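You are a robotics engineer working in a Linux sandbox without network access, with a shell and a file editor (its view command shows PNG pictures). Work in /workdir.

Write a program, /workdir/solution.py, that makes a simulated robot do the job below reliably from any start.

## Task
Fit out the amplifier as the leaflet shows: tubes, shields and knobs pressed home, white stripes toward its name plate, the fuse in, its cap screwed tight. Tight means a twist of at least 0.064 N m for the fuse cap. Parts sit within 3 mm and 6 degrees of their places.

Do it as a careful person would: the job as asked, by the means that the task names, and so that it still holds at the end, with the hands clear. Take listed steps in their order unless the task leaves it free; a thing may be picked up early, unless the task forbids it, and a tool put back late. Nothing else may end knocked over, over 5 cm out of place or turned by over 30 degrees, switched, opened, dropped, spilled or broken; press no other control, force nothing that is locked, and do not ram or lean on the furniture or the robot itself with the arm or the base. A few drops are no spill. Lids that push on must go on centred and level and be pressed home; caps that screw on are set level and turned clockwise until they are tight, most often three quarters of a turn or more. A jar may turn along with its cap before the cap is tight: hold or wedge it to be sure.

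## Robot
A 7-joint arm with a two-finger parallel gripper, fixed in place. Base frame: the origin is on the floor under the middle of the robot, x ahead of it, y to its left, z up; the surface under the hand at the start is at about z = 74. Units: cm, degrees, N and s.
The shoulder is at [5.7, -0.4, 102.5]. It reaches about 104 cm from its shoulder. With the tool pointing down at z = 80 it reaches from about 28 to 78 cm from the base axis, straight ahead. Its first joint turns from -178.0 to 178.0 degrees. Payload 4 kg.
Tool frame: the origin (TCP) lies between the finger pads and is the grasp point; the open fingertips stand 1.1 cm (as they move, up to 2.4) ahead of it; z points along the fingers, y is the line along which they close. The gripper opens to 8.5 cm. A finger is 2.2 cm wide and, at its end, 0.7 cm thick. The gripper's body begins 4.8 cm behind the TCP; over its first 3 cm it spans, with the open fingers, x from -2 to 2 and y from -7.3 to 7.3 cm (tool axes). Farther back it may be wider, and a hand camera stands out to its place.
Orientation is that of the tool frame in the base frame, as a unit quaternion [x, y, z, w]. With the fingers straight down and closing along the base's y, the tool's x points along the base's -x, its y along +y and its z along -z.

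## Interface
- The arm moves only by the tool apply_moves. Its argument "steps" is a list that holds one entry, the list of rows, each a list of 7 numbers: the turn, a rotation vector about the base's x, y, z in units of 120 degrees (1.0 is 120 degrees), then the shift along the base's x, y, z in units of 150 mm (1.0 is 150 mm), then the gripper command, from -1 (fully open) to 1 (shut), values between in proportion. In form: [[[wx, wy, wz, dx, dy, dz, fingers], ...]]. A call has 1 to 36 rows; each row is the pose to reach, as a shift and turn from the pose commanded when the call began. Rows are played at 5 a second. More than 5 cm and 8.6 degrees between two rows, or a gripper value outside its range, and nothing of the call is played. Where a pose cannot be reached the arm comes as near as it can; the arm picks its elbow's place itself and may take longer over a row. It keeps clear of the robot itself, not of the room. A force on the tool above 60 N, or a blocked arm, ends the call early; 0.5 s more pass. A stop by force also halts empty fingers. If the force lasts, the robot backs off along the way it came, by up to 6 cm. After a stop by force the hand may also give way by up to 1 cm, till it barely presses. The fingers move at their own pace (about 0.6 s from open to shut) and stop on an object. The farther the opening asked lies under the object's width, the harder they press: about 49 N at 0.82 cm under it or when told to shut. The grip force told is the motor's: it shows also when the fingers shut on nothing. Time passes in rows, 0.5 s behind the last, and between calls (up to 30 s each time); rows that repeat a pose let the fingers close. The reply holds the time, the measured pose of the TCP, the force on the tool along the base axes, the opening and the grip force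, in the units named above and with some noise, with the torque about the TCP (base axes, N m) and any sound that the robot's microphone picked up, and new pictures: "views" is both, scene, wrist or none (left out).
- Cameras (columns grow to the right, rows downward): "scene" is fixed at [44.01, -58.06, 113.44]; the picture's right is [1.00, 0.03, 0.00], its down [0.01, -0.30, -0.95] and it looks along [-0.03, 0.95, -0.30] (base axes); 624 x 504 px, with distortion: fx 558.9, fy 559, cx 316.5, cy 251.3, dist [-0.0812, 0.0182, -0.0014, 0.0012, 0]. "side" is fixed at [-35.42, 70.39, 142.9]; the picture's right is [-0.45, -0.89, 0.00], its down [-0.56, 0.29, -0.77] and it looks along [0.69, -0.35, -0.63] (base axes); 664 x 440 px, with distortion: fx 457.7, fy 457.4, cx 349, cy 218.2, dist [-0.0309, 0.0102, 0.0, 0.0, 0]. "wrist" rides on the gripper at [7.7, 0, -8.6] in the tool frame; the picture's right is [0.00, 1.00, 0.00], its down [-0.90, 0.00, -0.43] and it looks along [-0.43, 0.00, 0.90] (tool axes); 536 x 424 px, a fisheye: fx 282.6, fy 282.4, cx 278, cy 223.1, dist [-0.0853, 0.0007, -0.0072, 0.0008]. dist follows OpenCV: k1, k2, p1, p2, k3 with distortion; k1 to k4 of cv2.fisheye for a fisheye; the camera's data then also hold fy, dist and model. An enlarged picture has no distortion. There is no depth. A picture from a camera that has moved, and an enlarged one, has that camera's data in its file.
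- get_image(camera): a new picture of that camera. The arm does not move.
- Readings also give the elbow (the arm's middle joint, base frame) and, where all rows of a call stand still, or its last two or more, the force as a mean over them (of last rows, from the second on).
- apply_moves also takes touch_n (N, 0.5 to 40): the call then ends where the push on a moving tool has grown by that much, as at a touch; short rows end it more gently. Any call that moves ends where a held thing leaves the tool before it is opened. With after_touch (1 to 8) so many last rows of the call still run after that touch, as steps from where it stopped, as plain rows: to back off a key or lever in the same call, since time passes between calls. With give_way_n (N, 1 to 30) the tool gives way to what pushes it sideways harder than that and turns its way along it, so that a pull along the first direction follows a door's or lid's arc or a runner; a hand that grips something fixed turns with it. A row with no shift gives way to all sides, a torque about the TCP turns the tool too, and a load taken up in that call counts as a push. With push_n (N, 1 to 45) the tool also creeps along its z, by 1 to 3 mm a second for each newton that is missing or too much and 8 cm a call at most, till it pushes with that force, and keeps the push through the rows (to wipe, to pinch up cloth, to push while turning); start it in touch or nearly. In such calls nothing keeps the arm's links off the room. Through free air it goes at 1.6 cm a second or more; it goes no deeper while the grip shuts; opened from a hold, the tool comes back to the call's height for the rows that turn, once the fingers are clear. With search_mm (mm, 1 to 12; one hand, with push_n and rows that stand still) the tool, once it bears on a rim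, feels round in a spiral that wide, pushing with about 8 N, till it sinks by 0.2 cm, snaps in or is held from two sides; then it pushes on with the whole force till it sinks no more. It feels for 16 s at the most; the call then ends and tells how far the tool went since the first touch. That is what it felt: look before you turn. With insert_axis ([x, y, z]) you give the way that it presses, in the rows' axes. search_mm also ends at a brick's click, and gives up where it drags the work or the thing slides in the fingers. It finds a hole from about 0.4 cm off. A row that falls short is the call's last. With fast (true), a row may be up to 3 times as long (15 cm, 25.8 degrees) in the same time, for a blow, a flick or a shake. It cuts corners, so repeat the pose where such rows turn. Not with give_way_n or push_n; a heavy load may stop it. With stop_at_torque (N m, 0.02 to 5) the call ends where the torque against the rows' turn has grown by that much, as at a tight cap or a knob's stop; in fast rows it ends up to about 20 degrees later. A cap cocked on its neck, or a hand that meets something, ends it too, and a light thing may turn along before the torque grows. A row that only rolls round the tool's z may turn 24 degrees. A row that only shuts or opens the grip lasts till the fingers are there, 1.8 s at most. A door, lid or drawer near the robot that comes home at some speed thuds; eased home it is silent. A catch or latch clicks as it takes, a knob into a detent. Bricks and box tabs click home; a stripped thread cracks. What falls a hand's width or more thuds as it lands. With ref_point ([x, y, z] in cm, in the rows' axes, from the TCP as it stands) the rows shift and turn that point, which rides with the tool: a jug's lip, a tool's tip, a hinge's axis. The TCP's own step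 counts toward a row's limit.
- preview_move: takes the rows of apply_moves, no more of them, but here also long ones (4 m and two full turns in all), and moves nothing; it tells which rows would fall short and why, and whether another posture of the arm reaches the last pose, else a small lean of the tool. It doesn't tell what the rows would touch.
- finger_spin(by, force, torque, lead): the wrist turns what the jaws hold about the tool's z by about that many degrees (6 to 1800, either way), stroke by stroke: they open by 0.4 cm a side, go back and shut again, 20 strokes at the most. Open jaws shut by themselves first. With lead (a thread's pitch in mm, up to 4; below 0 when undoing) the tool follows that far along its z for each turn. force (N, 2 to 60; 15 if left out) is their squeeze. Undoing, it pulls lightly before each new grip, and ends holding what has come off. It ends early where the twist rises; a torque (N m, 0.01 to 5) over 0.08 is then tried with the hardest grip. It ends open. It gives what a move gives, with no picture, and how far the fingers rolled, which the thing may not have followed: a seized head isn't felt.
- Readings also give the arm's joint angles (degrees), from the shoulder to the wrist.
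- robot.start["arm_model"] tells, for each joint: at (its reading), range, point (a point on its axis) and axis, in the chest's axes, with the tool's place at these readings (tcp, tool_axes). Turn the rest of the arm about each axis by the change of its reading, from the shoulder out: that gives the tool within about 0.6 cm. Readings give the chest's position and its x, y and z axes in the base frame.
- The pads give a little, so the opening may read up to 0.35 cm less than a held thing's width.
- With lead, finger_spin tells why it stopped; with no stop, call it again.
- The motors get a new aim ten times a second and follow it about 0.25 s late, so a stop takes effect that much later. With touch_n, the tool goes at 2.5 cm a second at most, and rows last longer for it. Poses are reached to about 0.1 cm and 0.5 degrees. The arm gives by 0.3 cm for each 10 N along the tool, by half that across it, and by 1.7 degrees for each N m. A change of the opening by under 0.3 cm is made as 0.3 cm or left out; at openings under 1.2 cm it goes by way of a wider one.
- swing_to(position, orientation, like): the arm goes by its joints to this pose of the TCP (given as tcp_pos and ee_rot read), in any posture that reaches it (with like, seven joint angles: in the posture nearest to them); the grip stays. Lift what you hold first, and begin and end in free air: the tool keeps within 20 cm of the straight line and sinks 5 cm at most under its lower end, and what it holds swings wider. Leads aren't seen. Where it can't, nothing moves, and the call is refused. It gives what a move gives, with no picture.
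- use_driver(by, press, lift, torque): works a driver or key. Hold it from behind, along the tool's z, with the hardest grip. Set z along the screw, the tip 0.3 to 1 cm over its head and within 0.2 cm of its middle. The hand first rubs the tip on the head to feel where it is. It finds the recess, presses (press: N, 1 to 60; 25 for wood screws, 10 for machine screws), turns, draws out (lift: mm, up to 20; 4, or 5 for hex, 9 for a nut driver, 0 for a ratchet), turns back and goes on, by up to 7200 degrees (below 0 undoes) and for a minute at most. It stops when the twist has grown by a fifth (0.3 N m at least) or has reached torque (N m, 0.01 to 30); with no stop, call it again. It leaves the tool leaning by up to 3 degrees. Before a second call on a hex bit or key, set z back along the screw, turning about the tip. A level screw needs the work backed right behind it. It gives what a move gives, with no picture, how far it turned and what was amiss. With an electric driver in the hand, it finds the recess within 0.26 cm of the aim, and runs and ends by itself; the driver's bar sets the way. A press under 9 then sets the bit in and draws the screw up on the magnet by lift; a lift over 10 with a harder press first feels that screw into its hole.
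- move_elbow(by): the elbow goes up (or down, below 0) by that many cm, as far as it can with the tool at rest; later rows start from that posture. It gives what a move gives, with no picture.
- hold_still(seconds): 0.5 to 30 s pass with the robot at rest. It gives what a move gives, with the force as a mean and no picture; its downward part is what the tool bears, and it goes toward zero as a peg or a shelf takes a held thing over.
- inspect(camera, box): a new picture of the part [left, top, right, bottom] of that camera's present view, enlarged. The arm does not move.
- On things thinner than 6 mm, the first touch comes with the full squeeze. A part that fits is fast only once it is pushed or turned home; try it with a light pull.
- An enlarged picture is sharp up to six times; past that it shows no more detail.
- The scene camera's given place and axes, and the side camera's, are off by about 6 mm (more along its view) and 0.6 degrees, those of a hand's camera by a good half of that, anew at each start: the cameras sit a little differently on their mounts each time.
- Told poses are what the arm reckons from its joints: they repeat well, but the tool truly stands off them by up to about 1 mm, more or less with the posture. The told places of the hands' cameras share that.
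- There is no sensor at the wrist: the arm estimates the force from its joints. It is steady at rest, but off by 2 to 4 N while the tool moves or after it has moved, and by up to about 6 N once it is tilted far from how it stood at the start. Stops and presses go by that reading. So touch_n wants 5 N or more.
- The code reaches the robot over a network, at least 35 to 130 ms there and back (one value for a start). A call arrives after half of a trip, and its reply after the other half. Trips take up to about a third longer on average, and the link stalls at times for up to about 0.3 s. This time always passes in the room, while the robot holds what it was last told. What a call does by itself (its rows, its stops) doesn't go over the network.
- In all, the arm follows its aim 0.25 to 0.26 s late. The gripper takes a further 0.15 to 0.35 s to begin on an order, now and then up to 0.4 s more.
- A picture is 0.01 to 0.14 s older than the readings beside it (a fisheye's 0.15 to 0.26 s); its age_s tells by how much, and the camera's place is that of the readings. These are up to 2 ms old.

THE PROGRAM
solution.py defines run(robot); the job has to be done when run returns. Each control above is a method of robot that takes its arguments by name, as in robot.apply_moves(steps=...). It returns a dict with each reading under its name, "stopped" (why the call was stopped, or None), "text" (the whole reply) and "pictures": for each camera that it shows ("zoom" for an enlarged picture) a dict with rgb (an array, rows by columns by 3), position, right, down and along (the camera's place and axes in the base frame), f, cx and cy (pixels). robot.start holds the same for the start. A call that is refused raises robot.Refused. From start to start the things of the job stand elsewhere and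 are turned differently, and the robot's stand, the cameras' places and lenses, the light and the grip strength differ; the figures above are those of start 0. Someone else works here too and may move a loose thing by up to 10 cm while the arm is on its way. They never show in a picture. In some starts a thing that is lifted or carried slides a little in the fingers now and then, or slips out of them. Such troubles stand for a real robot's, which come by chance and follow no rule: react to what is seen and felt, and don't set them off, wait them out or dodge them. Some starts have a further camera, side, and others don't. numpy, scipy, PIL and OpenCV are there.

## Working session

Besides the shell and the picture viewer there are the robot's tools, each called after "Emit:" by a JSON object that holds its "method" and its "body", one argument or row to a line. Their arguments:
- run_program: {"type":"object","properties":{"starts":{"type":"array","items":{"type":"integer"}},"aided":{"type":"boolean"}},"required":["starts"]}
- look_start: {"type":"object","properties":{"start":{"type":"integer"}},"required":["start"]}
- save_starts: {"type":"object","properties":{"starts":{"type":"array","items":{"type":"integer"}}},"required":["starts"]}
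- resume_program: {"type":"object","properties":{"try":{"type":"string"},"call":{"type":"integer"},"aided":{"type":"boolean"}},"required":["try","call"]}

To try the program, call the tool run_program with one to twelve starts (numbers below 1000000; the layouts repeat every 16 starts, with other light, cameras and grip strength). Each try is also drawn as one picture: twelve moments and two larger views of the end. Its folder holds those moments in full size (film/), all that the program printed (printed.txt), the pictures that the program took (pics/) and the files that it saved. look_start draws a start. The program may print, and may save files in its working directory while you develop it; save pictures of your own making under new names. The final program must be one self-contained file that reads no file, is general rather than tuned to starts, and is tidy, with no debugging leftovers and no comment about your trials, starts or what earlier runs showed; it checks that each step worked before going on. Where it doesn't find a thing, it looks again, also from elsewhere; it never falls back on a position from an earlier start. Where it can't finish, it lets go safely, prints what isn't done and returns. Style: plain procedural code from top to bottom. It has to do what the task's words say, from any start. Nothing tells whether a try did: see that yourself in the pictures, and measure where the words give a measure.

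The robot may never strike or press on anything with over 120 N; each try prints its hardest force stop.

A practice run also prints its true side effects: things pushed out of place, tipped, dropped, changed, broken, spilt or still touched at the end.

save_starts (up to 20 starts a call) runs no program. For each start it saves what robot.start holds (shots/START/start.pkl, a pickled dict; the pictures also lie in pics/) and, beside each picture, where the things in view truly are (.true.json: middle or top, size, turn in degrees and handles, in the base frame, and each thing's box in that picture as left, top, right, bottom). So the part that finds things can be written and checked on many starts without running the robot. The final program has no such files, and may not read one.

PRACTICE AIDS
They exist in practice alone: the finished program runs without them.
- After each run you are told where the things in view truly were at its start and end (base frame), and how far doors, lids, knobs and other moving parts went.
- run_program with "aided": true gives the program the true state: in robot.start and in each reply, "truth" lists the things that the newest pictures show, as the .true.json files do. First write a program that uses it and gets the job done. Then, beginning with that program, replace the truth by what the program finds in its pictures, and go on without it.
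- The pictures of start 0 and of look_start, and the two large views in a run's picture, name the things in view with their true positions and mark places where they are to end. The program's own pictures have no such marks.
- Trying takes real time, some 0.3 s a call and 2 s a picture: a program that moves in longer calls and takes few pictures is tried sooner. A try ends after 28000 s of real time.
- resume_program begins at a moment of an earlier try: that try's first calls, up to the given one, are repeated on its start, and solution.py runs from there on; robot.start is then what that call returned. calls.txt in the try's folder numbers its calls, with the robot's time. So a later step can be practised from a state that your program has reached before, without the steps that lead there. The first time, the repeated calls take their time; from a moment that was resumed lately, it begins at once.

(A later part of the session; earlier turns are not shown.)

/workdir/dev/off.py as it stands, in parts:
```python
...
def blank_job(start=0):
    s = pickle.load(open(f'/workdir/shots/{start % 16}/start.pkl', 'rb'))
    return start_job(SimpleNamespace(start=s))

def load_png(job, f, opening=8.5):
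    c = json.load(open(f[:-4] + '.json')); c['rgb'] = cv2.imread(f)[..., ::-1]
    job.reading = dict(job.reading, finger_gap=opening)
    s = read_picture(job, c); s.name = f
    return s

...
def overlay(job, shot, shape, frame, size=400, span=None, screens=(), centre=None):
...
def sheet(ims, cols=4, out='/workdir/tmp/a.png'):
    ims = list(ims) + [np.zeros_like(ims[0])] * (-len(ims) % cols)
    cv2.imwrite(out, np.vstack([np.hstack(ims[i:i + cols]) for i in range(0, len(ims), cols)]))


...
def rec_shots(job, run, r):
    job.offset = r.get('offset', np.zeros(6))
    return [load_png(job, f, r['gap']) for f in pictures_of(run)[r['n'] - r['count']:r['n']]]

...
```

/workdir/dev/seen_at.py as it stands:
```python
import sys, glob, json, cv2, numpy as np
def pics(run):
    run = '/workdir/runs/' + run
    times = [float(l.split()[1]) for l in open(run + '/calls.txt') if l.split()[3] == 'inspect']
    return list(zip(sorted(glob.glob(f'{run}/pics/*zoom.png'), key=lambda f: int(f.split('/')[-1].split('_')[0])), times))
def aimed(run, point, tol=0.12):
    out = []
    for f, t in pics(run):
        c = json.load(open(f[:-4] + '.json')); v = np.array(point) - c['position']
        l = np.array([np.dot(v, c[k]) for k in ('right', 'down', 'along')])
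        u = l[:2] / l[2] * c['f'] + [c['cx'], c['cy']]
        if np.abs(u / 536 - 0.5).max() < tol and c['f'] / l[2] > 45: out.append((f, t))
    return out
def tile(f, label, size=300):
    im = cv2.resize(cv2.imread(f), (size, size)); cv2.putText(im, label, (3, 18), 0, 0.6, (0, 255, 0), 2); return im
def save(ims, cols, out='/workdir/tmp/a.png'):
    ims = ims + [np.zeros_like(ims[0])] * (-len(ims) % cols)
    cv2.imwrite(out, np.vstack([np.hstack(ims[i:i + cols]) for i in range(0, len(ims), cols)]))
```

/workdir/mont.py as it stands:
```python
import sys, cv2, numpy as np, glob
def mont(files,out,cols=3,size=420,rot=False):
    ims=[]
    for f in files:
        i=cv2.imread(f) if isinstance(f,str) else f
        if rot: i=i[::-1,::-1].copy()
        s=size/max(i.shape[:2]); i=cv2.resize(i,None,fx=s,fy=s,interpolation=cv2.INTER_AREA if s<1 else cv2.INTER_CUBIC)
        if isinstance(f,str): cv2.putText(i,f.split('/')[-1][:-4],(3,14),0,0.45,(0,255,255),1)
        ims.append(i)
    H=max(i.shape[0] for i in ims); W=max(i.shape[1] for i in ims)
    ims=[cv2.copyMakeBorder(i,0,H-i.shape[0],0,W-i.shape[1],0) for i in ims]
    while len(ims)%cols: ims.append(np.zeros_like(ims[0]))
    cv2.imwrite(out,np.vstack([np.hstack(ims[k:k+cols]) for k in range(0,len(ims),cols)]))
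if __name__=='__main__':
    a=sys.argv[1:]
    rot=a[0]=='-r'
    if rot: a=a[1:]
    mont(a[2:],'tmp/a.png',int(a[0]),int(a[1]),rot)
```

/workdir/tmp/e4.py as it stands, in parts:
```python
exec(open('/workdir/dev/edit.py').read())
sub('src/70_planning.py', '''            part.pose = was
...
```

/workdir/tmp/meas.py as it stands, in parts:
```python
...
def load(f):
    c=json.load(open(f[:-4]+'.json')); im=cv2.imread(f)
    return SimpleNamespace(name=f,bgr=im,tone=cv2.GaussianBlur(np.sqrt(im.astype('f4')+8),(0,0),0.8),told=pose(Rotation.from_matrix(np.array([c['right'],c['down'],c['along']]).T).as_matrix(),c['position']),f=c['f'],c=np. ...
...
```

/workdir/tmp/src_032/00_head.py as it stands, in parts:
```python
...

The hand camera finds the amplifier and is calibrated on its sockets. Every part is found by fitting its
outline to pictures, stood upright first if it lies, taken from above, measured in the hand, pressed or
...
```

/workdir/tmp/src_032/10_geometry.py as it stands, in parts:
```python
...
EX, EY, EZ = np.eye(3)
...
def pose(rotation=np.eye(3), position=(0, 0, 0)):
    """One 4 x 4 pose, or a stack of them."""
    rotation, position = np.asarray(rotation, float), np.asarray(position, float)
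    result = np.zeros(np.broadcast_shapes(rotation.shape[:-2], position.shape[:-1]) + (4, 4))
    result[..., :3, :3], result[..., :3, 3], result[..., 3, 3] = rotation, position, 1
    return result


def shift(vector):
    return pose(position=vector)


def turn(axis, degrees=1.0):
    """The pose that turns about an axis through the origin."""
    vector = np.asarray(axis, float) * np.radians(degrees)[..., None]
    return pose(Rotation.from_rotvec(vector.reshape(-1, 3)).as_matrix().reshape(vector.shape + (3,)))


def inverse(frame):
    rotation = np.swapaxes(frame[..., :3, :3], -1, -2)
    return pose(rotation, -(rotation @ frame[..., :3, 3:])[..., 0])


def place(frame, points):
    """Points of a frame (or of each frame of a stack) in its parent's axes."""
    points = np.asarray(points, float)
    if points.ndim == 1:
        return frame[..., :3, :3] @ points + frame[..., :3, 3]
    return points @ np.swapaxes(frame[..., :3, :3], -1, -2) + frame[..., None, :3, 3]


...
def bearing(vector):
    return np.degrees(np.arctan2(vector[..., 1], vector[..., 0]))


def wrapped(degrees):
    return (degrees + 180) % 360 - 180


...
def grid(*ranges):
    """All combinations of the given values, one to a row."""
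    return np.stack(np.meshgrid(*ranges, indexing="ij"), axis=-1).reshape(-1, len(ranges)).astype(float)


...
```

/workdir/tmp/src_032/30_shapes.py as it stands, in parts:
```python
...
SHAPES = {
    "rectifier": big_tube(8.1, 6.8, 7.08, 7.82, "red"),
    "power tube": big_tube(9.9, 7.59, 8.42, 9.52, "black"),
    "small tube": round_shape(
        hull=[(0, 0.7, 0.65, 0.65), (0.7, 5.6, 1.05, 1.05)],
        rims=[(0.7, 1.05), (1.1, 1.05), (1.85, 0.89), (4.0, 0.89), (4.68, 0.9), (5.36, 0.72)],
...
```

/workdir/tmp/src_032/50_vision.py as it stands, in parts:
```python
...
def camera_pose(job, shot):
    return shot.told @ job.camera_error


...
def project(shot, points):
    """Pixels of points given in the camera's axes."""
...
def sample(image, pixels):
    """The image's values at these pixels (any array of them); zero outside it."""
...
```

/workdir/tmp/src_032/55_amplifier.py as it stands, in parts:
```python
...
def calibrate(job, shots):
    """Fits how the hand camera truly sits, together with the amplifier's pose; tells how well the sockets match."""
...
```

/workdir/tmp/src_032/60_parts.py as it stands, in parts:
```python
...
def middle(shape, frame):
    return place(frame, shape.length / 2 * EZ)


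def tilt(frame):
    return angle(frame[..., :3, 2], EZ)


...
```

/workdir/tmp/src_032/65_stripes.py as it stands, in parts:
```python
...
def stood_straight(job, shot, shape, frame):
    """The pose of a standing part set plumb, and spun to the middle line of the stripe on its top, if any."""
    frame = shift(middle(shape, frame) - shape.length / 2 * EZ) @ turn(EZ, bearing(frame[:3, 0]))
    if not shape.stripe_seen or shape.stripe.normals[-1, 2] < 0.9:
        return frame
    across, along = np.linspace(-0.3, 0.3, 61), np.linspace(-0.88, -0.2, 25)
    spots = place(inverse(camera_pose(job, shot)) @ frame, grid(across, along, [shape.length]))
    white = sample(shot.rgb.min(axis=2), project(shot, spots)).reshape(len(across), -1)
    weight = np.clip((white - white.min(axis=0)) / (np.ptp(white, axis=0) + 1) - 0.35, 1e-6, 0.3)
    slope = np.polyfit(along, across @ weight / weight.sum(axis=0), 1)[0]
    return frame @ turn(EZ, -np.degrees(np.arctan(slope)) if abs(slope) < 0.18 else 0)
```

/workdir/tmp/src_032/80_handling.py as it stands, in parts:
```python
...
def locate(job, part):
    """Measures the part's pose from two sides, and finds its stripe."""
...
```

View /workdir/tmp/a.png

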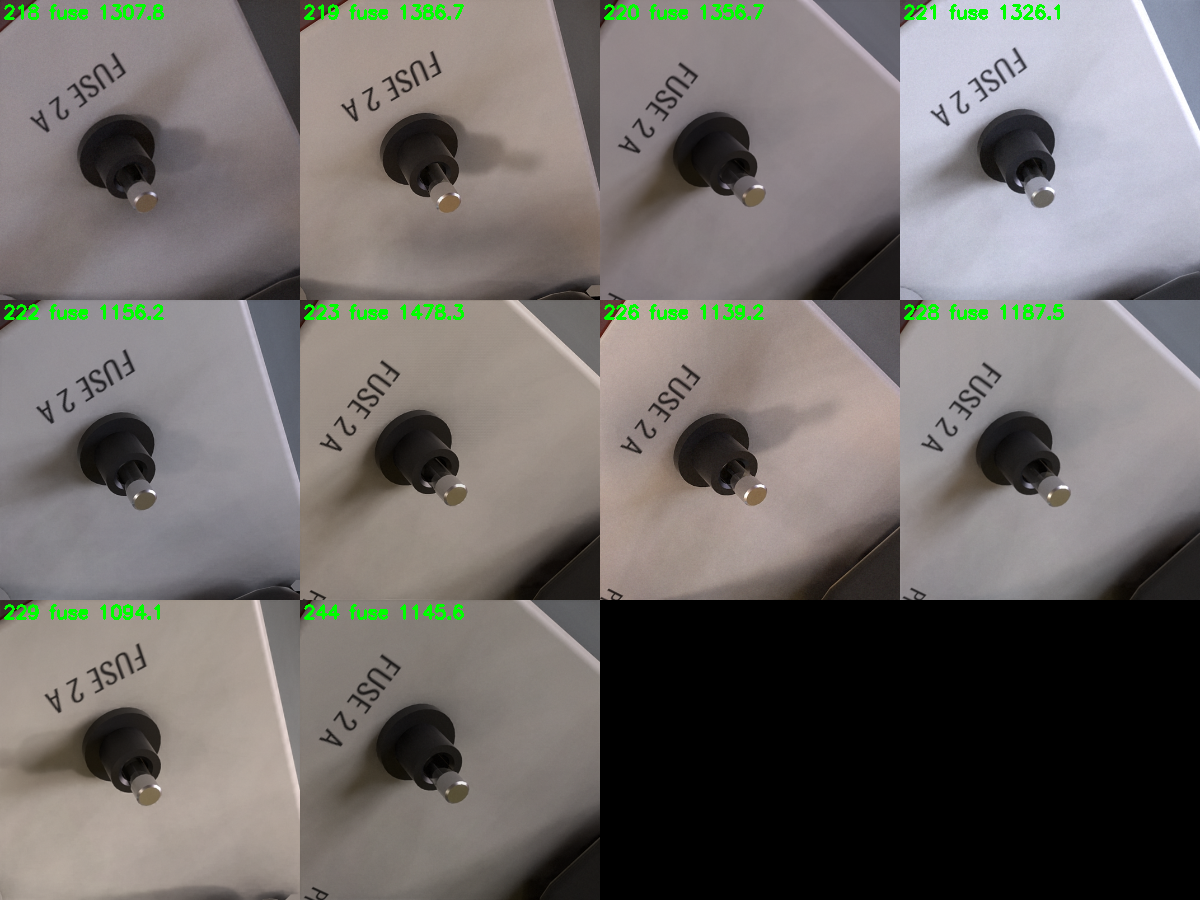

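View /workdir/tmp/b.png

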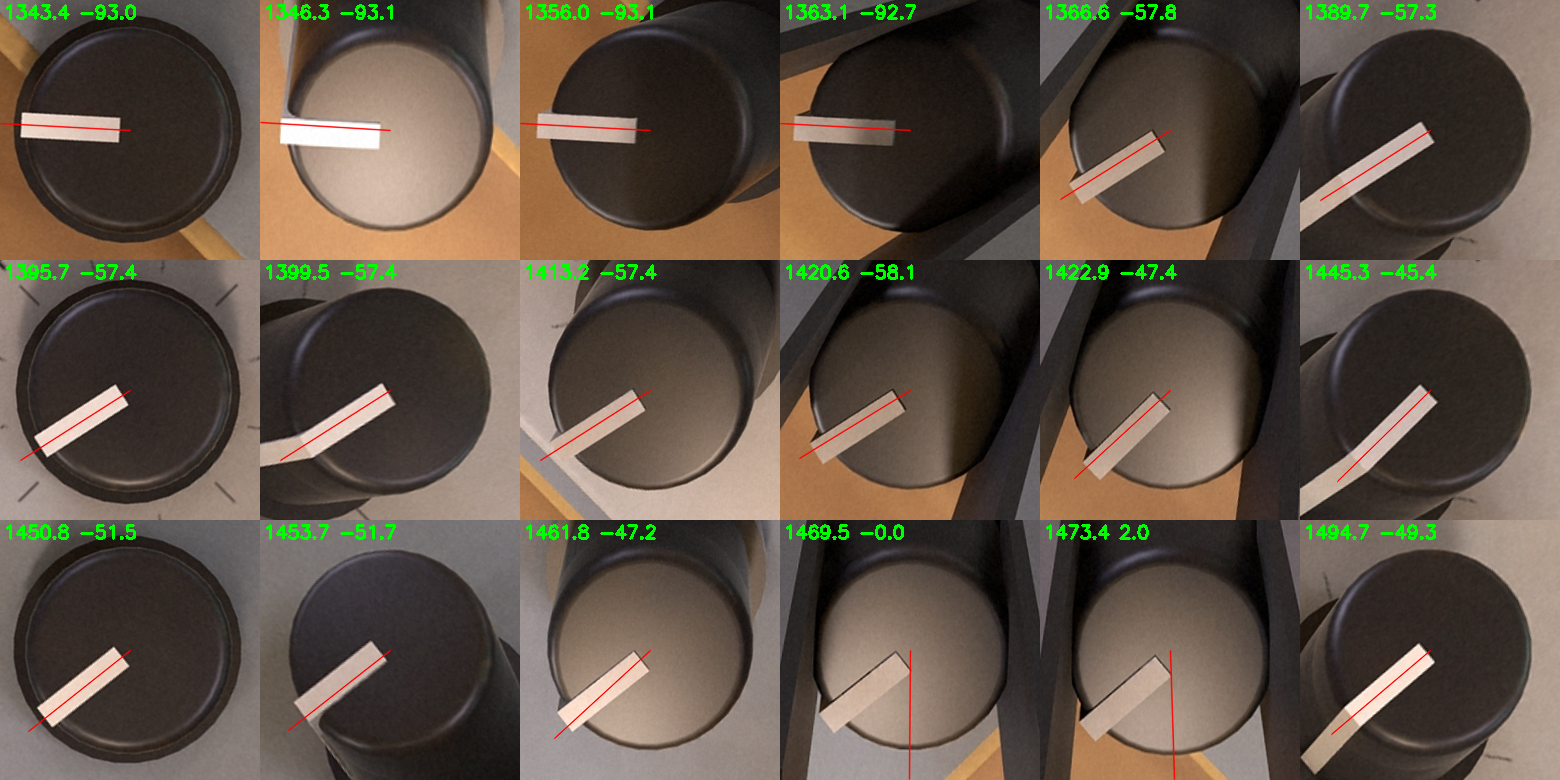

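```bash
cd /workdir && cat > tmp/k2.py <<'E'
exec(open('/workdir/dev/off.py').read())
def new_straight(job, shot, shape, frame):
    frame = shift(middle(shape, frame) - shape.length / 2 * EZ) @ turn(EZ, bearing(frame[:3, 0]))
    lines = grid(np.arange(-20, 20.1, 0.25), np.arange(-0.2, 0.201, 0.005))
    probes = grid([-0.145, -0.095, 0.095, 0.145], np.linspace(-0.85, -0.2, 14), [shape.length])
    seen = inverse(camera_pose(job, shot)) @ frame @ turn(EZ, lines[:, 0]) @ shift(lines[:, 1:] * EX)
    white = sample(shot.tone.min(axis=2), project(shot, place(seen, probes))).reshape(len(lines), 4, -1)
    return frame @ turn(EZ, lines[np.argmax(white.sum(axis=2) @ [-1, 1, 1, -1]), 0])
shape = SimpleNamespace(**{**vars(SHAPES['knob']), 'stripe_seen': True})
rng = np.random.default_rng(0); rows = []
for run in sorted(glob.glob('/workdir/runs/02[278]_start*') + glob.glob('/workdir/runs/030_start*')):
    if not os.path.exists(run + '/records.pkl'): continue
    job = blank_job()
    for r in pickle.load(open(run + '/records.pkl', 'rb')):
        if r['kind'] != 'knob' or r['held'] or tilt(r['frame']) > 8 or not r['true'] or not r['seen'] or r['true']['tilt'] > 3 or not r.get('n'): continue
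        job.camera_error, job.amp = r['camera_error'], r['amp']
        try: shot = rec_shots(job, run, r)[0]
        except Exception: continue
        y = r['true']['yaw']; e = lambda f: wrapped(bearing(f[:3, 0]) - y)
        off = r['frame'] @ shift([*rng.normal(0, 0.04, 2), 0]) @ turn(EZ, rng.uniform(-14, 14))
        t = time.time(); n = new_straight(job, shot, shape, r['frame']); t = time.time() - t
        rows.append([e(r['frame']), e(stood_straight(job, shot, shape, off)), e(n), e(new_straight(job, shot, shape, off))])
        if np.abs(rows[-1])[[0, 2, 3]].max() > 1.6: print(run[-12:], r['t'], r['count'], np.round(rows[-1], 1))
rows = np.array(rows); print(len(rows), 'as run / old from off / new / new from off', 'rms', np.sqrt((rows ** 2).mean(0)), 'max', np.abs(rows).max(0), 'mean', rows.mean(0), t)
E
OMP_NUM_THREADS=1 python3 tmp/k2.py
python3 - <<'E'
exec(open('/workdir/dev/seen_at.py').read())
rows = []
for f, t in pics('032_start222'):
    c = json.load(open(f[:-4] + '.json')); v = np.array([35.9, 41.6, 83.2]) - c['position']
    l = np.array([np.dot(v, c[k]) for k in ('right', 'down', 'along')]); u = l[:2] / l[2] * c['f'] + [c['cx'], c['cy']]
    if t > 400 and l[2] > 0 and np.abs(u / 536 - 0.5).max() < 0.4: rows.append((f, t, np.round(u), round(c['f'] / l[2])))
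for r in rows: print(r[1:])
save([tile(r[0], f'222 {r[1]}', 300) for r in rows[:12]], 4)
E
```

```text
180 as run / old from off / new / new from off rms [0.38 5.81 0.42 0.42] max [ 1.2  14.15  1.2   1.13] mean [ 0.02  0.19  0.03 -0.  ] 0.07443594932556152
(610.2, array([267., 165.]), 42)
(627.8, array([199., 330.]), 43)
(657.6, array([109., 282.]), 39)
(774.4, array([423., 121.]), 29)
(901.0, array([266.,  95.]), 30)
(937.8, array([203., 329.]), 39)
(1116.7, array([228.,  94.]), 41)
(1250.3, array([462., 399.]), 28)
```

View /workdir/tmp/a.png

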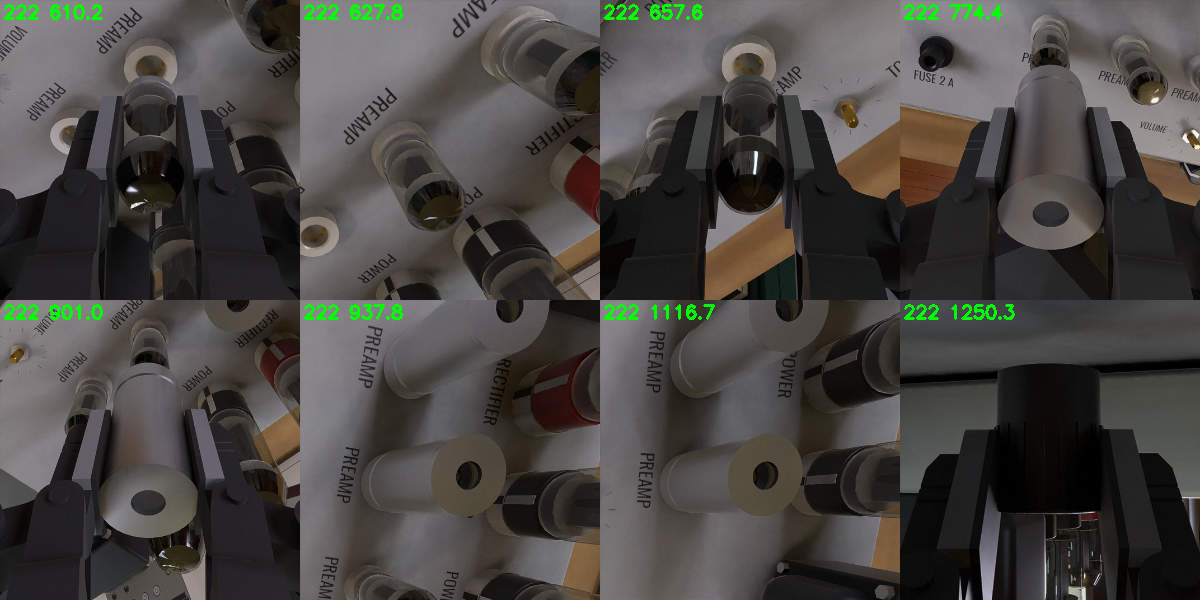

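```bash
cd /workdir && cat > tmp/e5.py <<'E'
exec(open('/workdir/dev/edit.py').read())
s = open('src/65_stripes.py').read()
a = s.index("    across, along = np.linspace(-0.3, 0.3, 61)")
s = s[:a] + '''    lines = grid(np.arange(-20, 20.1, 0.25), np.arange(-0.2, 0.201, 0.005))
    flanks = shape.stripe.width * np.array([-0.6, -0.4, 0.4, 0.6])
    probes = grid(flanks, np.linspace(-0.85, -0.2, 14), [shape.length])
    seen = inverse(camera_pose(job, shot)) @ frame @ turn(EZ, lines[:, 0]) @ shift(lines[:, 1:] * EX)
    white = sample(shot.tone.min(axis=2), project(shot, place(seen, probes))).reshape(len(lines), 4, -1)
    return frame @ turn(EZ, lines[np.argmax(white.sum(axis=2) @ [-1, 1, 1, -1]), 0])


'''
s = s.replace("and spun to the middle line of the stripe on its top, if any.", "and spun to the two edges of the stripe on its top, if any.")
open('src/65_stripes.py', 'w').write(s)
E
python3 tmp/e5.py && tail -16 src/65_stripes.py && OMP_NUM_THREADS=1 python3 tmp/k1.py 032_start226 18 | cut -c1-75 && echo && OMP_NUM_THREADS=1 python3 tmp/k1.py 031_start213 24
```

```text
        part.pose, _ = fit_part(job, shots, part.shape, part.pose, screens, [0.1, 0.08, 0.06], (0.1, 0.1, 0.1, 2, 2, 5))


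def stood_straight(job, shot, shape, frame):
    """The pose of a standing part set plumb, and spun to the two edges of the stripe on its top, if any."""
    frame = shift(middle(shape, frame) - shape.length / 2 * EZ) @ turn(EZ, bearing(frame[:3, 0]))
    if not shape.stripe_seen or shape.stripe.normals[-1, 2] < 0.9:
        return frame
    lines = grid(np.arange(-20, 20.1, 0.25), np.arange(-0.2, 0.201, 0.005))
    flanks = shape.stripe.width * np.array([-0.6, -0.4, 0.4, 0.6])
    probes = grid(flanks, np.linspace(-0.85, -0.2, 14), [shape.length])
    seen = inverse(camera_pose(job, shot)) @ frame @ turn(EZ, lines[:, 0]) @ shift(lines[:, 1:] * EX)
    white = sample(shot.tone.min(axis=2), project(shot, place(seen, probes))).reshape(len(lines), 4, -1)
    return frame @ turn(EZ, lines[np.argmax(white.sum(axis=2) @ [-1, 1, 1, -1]), 0])


1343.4 0.72 [37.91 16.23 75.66] find -91.9 straight -93.1 tool -32.1 lean 0
1346.3 0.33 [37.76 16.48 75.4 ] find -88.0 straight -93.5 tool -2.1 lean 16
1356.0 0.67 [37.9  15.97 75.58] find -91.8 straight -93.0 tool -65.6 lean 0
1363.1 0.49 [37.84 15.94 77.  ] find -89.9 straight -92.7 tool -65.6 lean 0
1366.6 0.41 [30.17 32.87 83.83] find -55.7 straight -57.7 tool -30.1 lean 0
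1389.7 0.68 [29.38 33.04 80.7 ] find -57.3 straight -57.0 tool 84.0 lean 15
1395.7 0.74 [29.65 33.2  81.14] find -57.5 straight -57.3 tool 54.4 lean 0.
1399.5 0.64 [29.24 32.83 80.62] find -57.7 straight -57.2 tool 113.2 lean 1
1413.2 0.44 [30.25 32.97 80.83] find -55.7 straight -57.2 tool -26.8 lean 0
1420.6 0.27 [30.3  32.91 82.34] find -55.1 straight -57.1 tool -26.8 lean 0
1422.9 0.3 [30.16 32.99 83.96] find -43.8 straight -45.5 tool -15.0 lean 0.
1445.3 0.72 [29.36 33.06 80.7 ] find -45.5 straight -45.2 tool 84.4 lean 16
1450.8 0.73 [56.65 23.48 75.65] find -51.3 straight -51.6 tool -34.5 lean 0
1453.7 0.67 [56.68 23.14 75.5 ] find -55.9 straight -51.4 tool -63.6 lean 1
1461.8 0.37 [56.47 23.73 75.59] find -48.6 straight -51.4 tool -6.3 lean 0.
1469.5 0.23 [56.47 23.73 77.05] find -0.0 straight -0.0 tool -2.2 lean 0.1 
1473.4 0.3 [34.64 28.37 83.8 ] find 2.0 straight 2.0 tool -0.1 lean 0.2 rel
1494.7 0.72 [33.88 28.34 80.68] find -49.2 straight -49.4 tool 104.2 lean 1

1320.8 0.45 [44.59  1.8  83.71] find -81.5 straight -80.7 tool -90.0 lean 0.1 rel 9.3
1348.0 0.63 [43.92  2.16 80.53] find -80.5 straight -80.2 tool 123.7 lean 16.0 rel 156.1
1354.2 0.64 [43.96  1.94 80.59] find -79.9 straight -80.2 tool 152.8 lean 0.0 rel 127.0
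1357.4 0.69 [43.88  2.12 80.59] find -80.7 straight -80.2 tool 123.7 lean 16.2 rel 156.1
1373.0 0.34 [44.81  2.1  80.58] find -78.1 straight -80.4 tool -50.8 lean 0.1 rel -29.6
1381.0 0.1 [44.78  2.03 82.03] find -48.0 straight -48.0 tool -50.3 lean 0.1 rel 2.3
1383.5 0.16 [44.59  1.94 83.5 ] find -58.0 straight -58.0 tool -60.0 lean 0.2 rel 2.0
1406.3 0.63 [44.35  2.53 80.47] find -90.1 straight -89.8 tool 32.4 lean 16.2 rel -122.3
1413.0 0.19 [ 42.38 -29.41  73.51] find 164.0 straight 164.0 tool -98.8 lean 16.2 rel -97.2
1416.1 0.26 [ 42.56 -29.29  75.23] find -4.0 straight -4.0 tool -70.1 lean 0.1 rel 66.1
1429.7 0.25 [ 41.77 -29.47  73.65] find 172.0 straight 172.0 tool 171.2 lean 10.4 rel 0.8
1437.7 0.27 [ 41.81 -28.61  74.7 ] find 172.0 straight 172.0 tool 171.2 lean 10.4 rel 0.8
1445.0 0.22 [ 42.32 -30.09  75.67] find 132.0 straight 132.0 tool 129.8 lean 0.3 rel 2.2
1455.4 0.24 [ 41.77 -30.14  73.95] find 136.0 straight 136.0 tool 129.6 lean 0.3 rel 6.4
1459.5 0.17 [ 39.76 -31.8   70.59] find -66.0 straight -66.0 tool -161.6 lean 16.0 rel 95.6
1470.6 0.15 [ 42.42 -29.46  73.64] find 142.0 straight 142.0 tool 140.1 lean 35.7 rel 1.9
1478.7 0.15 [ 43.07 -28.46  75.03] find 142.0 straight 142.0 tool 140.1 lean 35.7 rel 1.9
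1493.4 0.4 [ 42.89 -30.3   75.87] find 165.9 straight 169.4 tool -25.5 lean 63.1 rel -165.1
1508.2 0.64 [ 42.84 -30.09  74.15] find 170.4 straight 169.1 tool -10.4 lean 0.1 rel 179.5
1513.4 0.65 [ 42.92 -30.54  74.04] find 169.7 straight 169.5 tool -66.0 lean 31.9 rel -124.6
1529.6 0.62 [ 42.17 -30.62  74.08] find 169.7 straight 169.5 tool 169.2 lean 0.1 rel 0.3
1537.3 0.43 [ 42.14 -30.6   75.6 ] find 170.3 straight 169.6 tool 169.2 lean 0.1 rel 0.4
1544.9 0.46 [44.59 -4.7  83.66] find -89.7 straight -89.9 tool -90.2 lean 0.2 rel 0.2
1572.4 0.66 [43.88 -4.49 80.56] find -90.0 straight -90.2 tool 142.9 lean 16.0 rel 126.9
```

View /workdir/tmp/b.png

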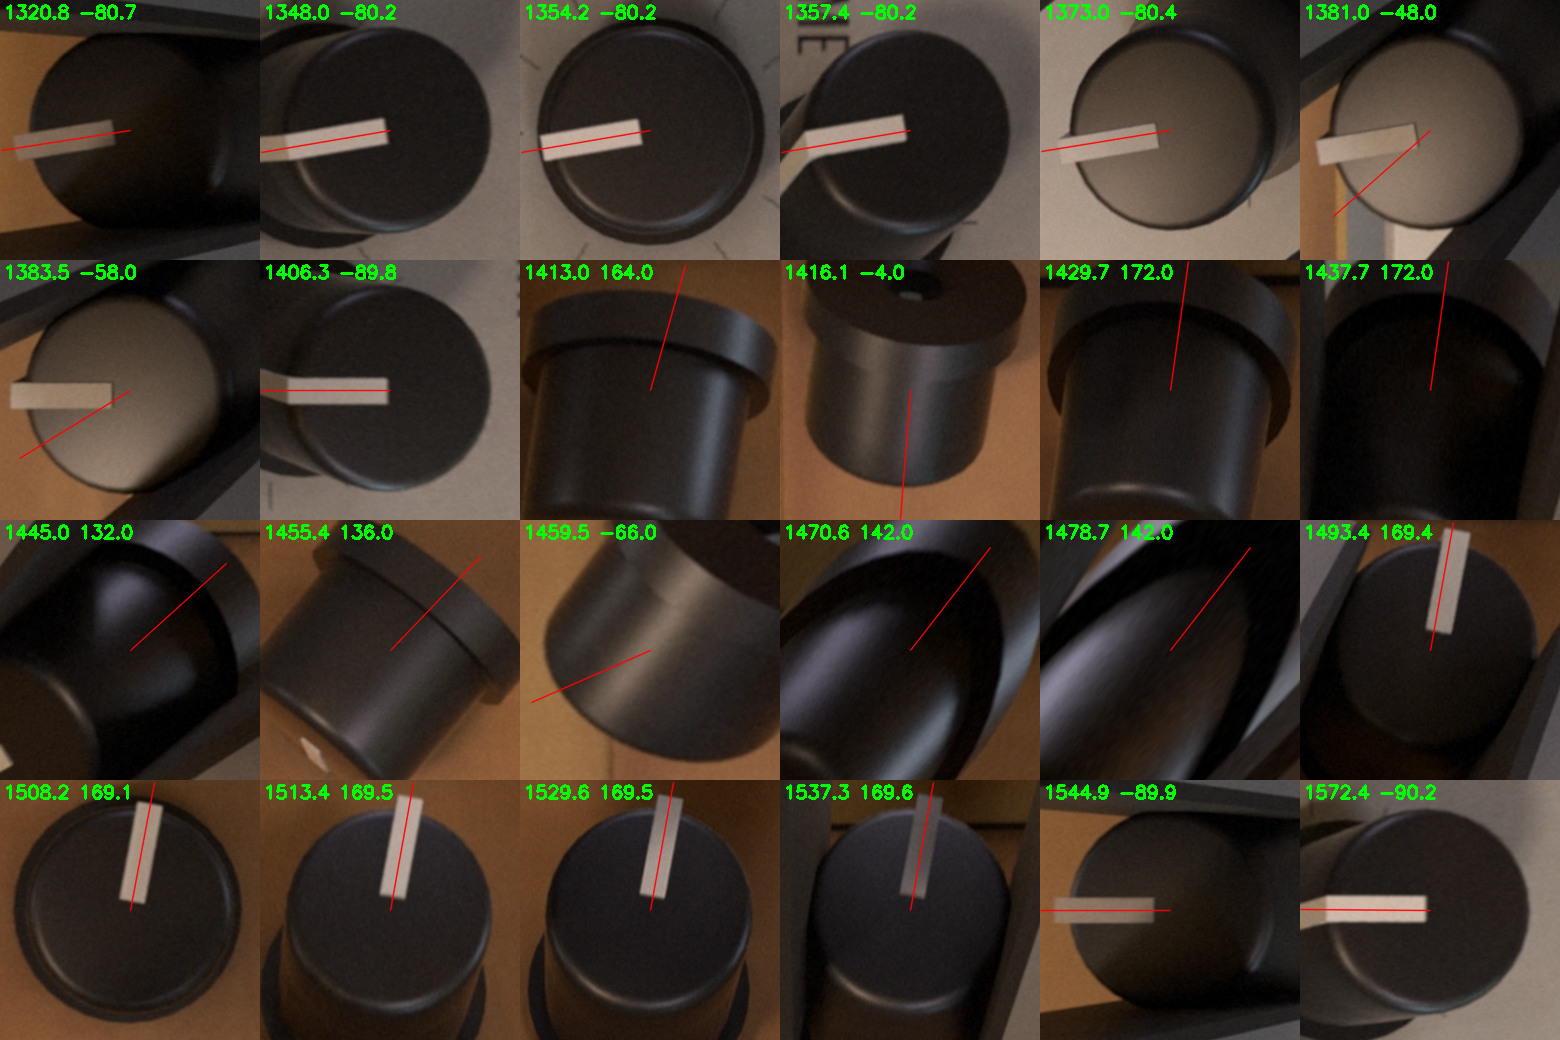

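```bash
cd /workdir && cat > tmp/k3.py <<'E'
exec(open('/workdir/dev/off.py').read())
exec(open('/workdir/dev/seen_at.py').read())
def record(*a): pass
ims = []
for run, amp, foot, times in (('032_start226', (30.05, 42.8, -45), (37.5, 16.1, 75.2), (1343.4, 1346.3)), ('031_start213', (51.5, 9, -90), (64.1, -22.0, 75.2), None)):
    job = blank_job(int(run.split('start')[1])); job.amp = shift([amp[0], amp[1], 0]) @ turn(EZ, amp[2]); job.unexplored = []
    P = pics(run)
    print(run, 'calibrated', calibrate(job, [load_png(job, f) for f, t in P[:6]]))
    if times is None:
        i = [t for f, t in P].index(1320.8); times = [t for f, t in P[i - 4:i - 2]]
    shots = [load_png(job, f) for f, t in P if t in times]
    for spin in (0, 100, 200):
        queue = list(shots)
        look_at_part = lambda *a: queue.pop(0)
        set_fingers = lambda *a: None
        part = SimpleNamespace(kind='knob', shape=SHAPES['knob'], pose=shift(foot) @ turn(EZ, spin), fitted=False, former=[])
        job.parts = [part]
        _ss = stood_straight
        def stood_straight(job, shot, shape, frame):
            print('   before the fine step: spin', round(bearing(frame[:3, 0]), 1), 'tilt', round(tilt(frame), 1), np.round(frame[:3, 3], 2))
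            if spin == 0: ims.extend(overlay(job, s, shape, frame) for s in shots)
            return _ss(job, shot, shape, frame)
        locate(job, part); stood_straight = _ss
        print('   -> spin', round(bearing(part.pose[:3, 0]), 1))
sheet(ims)
E
OMP_NUM_THREADS=1 python3 tmp/k3.py
```

```text
032_start226 calibrated 0.8742401984620303
located knob 0.46 0.15
better 0.49 0.09 5.0
stripe [ 0.49 -0.04 12.97]
   before the fine step: spin -82.3 tilt 5.2 [37.39 16.06 75.38]
foot [24.03, -13.61, 75.35] tilt 0.0 az 0 spin -48.0
   -> spin -92.8
located knob 0.48 0.15
stripe [ 0.94 -0.03 12.56]
   before the fine step: spin -90.6 tilt 1.5 [37.39 16.09 75.31]
foot [24.06, -13.64, 75.29] tilt 0.0 az 0 spin -48.1
   -> spin -92.9
located knob 0.49 0.15
stripe [ 0.94 -0.03 12.57]
   before the fine step: spin -90.6 tilt 1.5 [37.39 16.09 75.31]
foot [24.06, -13.64, 75.29] tilt 0.0 az 0 spin -48.1
   -> spin -92.9
031_start213 calibrated 0.8814412255726002
located knob 0.69 0.11
stripe [ 0.97 -0.03 12.94]
   before the fine step: spin 19.1 tilt 4.2 [ 64.12 -21.9   75.23]
foot [31.04, 12.5, 75.24] tilt 0.0 az 0 spin 99.8
   -> spin 9.8
located knob 0.68 0.11
stripe [ 0.99 -0.03 12.92]
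   before the fine step: spin 19.0 tilt 4.0 [ 64.12 -21.9   75.22]
foot [31.04, 12.5, 75.24] tilt 0.0 az 0 spin 100.2
   -> spin 10.2
located knob 0.66 0.11
better 0.69 0.08 5.0
stripe [ 1.19 -0.03 12.94]
   before the fine step: spin 11.5 tilt 2.3 [ 64.1  -21.93  75.16]
foot [31.02, 12.53, 75.18] tilt 0.0 az 0 spin 99.5
   -> spin 9.5
```

View /workdir/tmp/a.png

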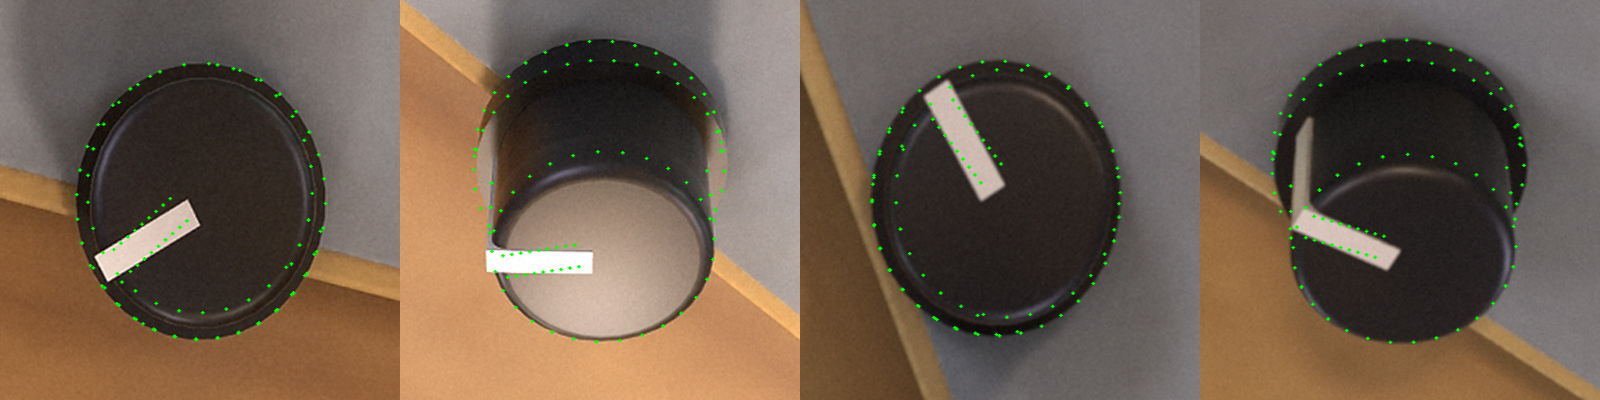

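```bash
cd /workdir && cat final.sh && diff -r src tmp/src_032 ; wc -l solution.py src/*.py
```

```text
#!/bin/bash
# final.sh -> solution.py without the dev lines
cd /workdir; cat src/*.py | grep -vE '^\s*(log|state|record|watch|keep)\(' | python3 -c "import sys; open('solution.py','w').write(sys.stdin.read().rstrip()+'\n')"
python3 -m py_compile solution.py
diff -r src/65_stripes.py tmp/src_032/65_stripes.py
37c37
<     """The pose of a standing part set plumb, and spun to the two edges of the stripe on its top, if any."""
---
>     """The pose of a standing part set plumb, and spun to the middle line of the stripe on its top, if any."""
41,46c41,46
<     lines = grid(np.arange(-20, 20.1, 0.25), np.arange(-0.2, 0.201, 0.005))
<     flanks = shape.stripe.width * np.array([-0.6, -0.4, 0.4, 0.6])
<     probes = grid(flanks, np.linspace(-0.85, -0.2, 14), [shape.length])
<     seen = inverse(camera_pose(job, shot)) @ frame @ turn(EZ, lines[:, 0]) @ shift(lines[:, 1:] * EX)
<     white = sample(shot.tone.min(axis=2), project(shot, place(seen, probes))).reshape(len(lines), 4, -1)
<     return frame @ turn(EZ, lines[np.argmax(white.sum(axis=2) @ [-1, 1, 1, -1]), 0])
---
>     across, along = np.linspace(-0.3, 0.3, 61), np.linspace(-0.88, -0.2, 25)
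>     spots = place(inverse(camera_pose(job, shot)) @ frame, grid(across, along, [shape.length]))
>     white = sample(shot.rgb.min(axis=2), project(shot, spots)).reshape(len(across), -1)
>     weight = np.clip((white - white.min(axis=0)) / (np.ptp(white, axis=0) + 1) - 0.35, 1e-6, 0.3)
>     slope = np.polyfit(along, across @ weight / weight.sum(axis=0), 1)[0]
>     return frame @ turn(EZ, -np.degrees(np.arctan(slope)) if abs(slope) < 0.18 else 0)
  1998 solution.py
    20 src/00_head.py
    87 src/10_geometry.py
    51 src/20_kinematics.py
   106 src/30_shapes.py
   143 src/35_world.py
   166 src/40_motion.py
   269 src/50_vision.py
   149 src/55_amplifier.py
   373 src/60_parts.py
    48 src/65_stripes.py
   201 src/70_planning.py
   230 src/80_handling.py
   148 src/85_fitting.py
    43 src/90_main.py
  4032 total
```

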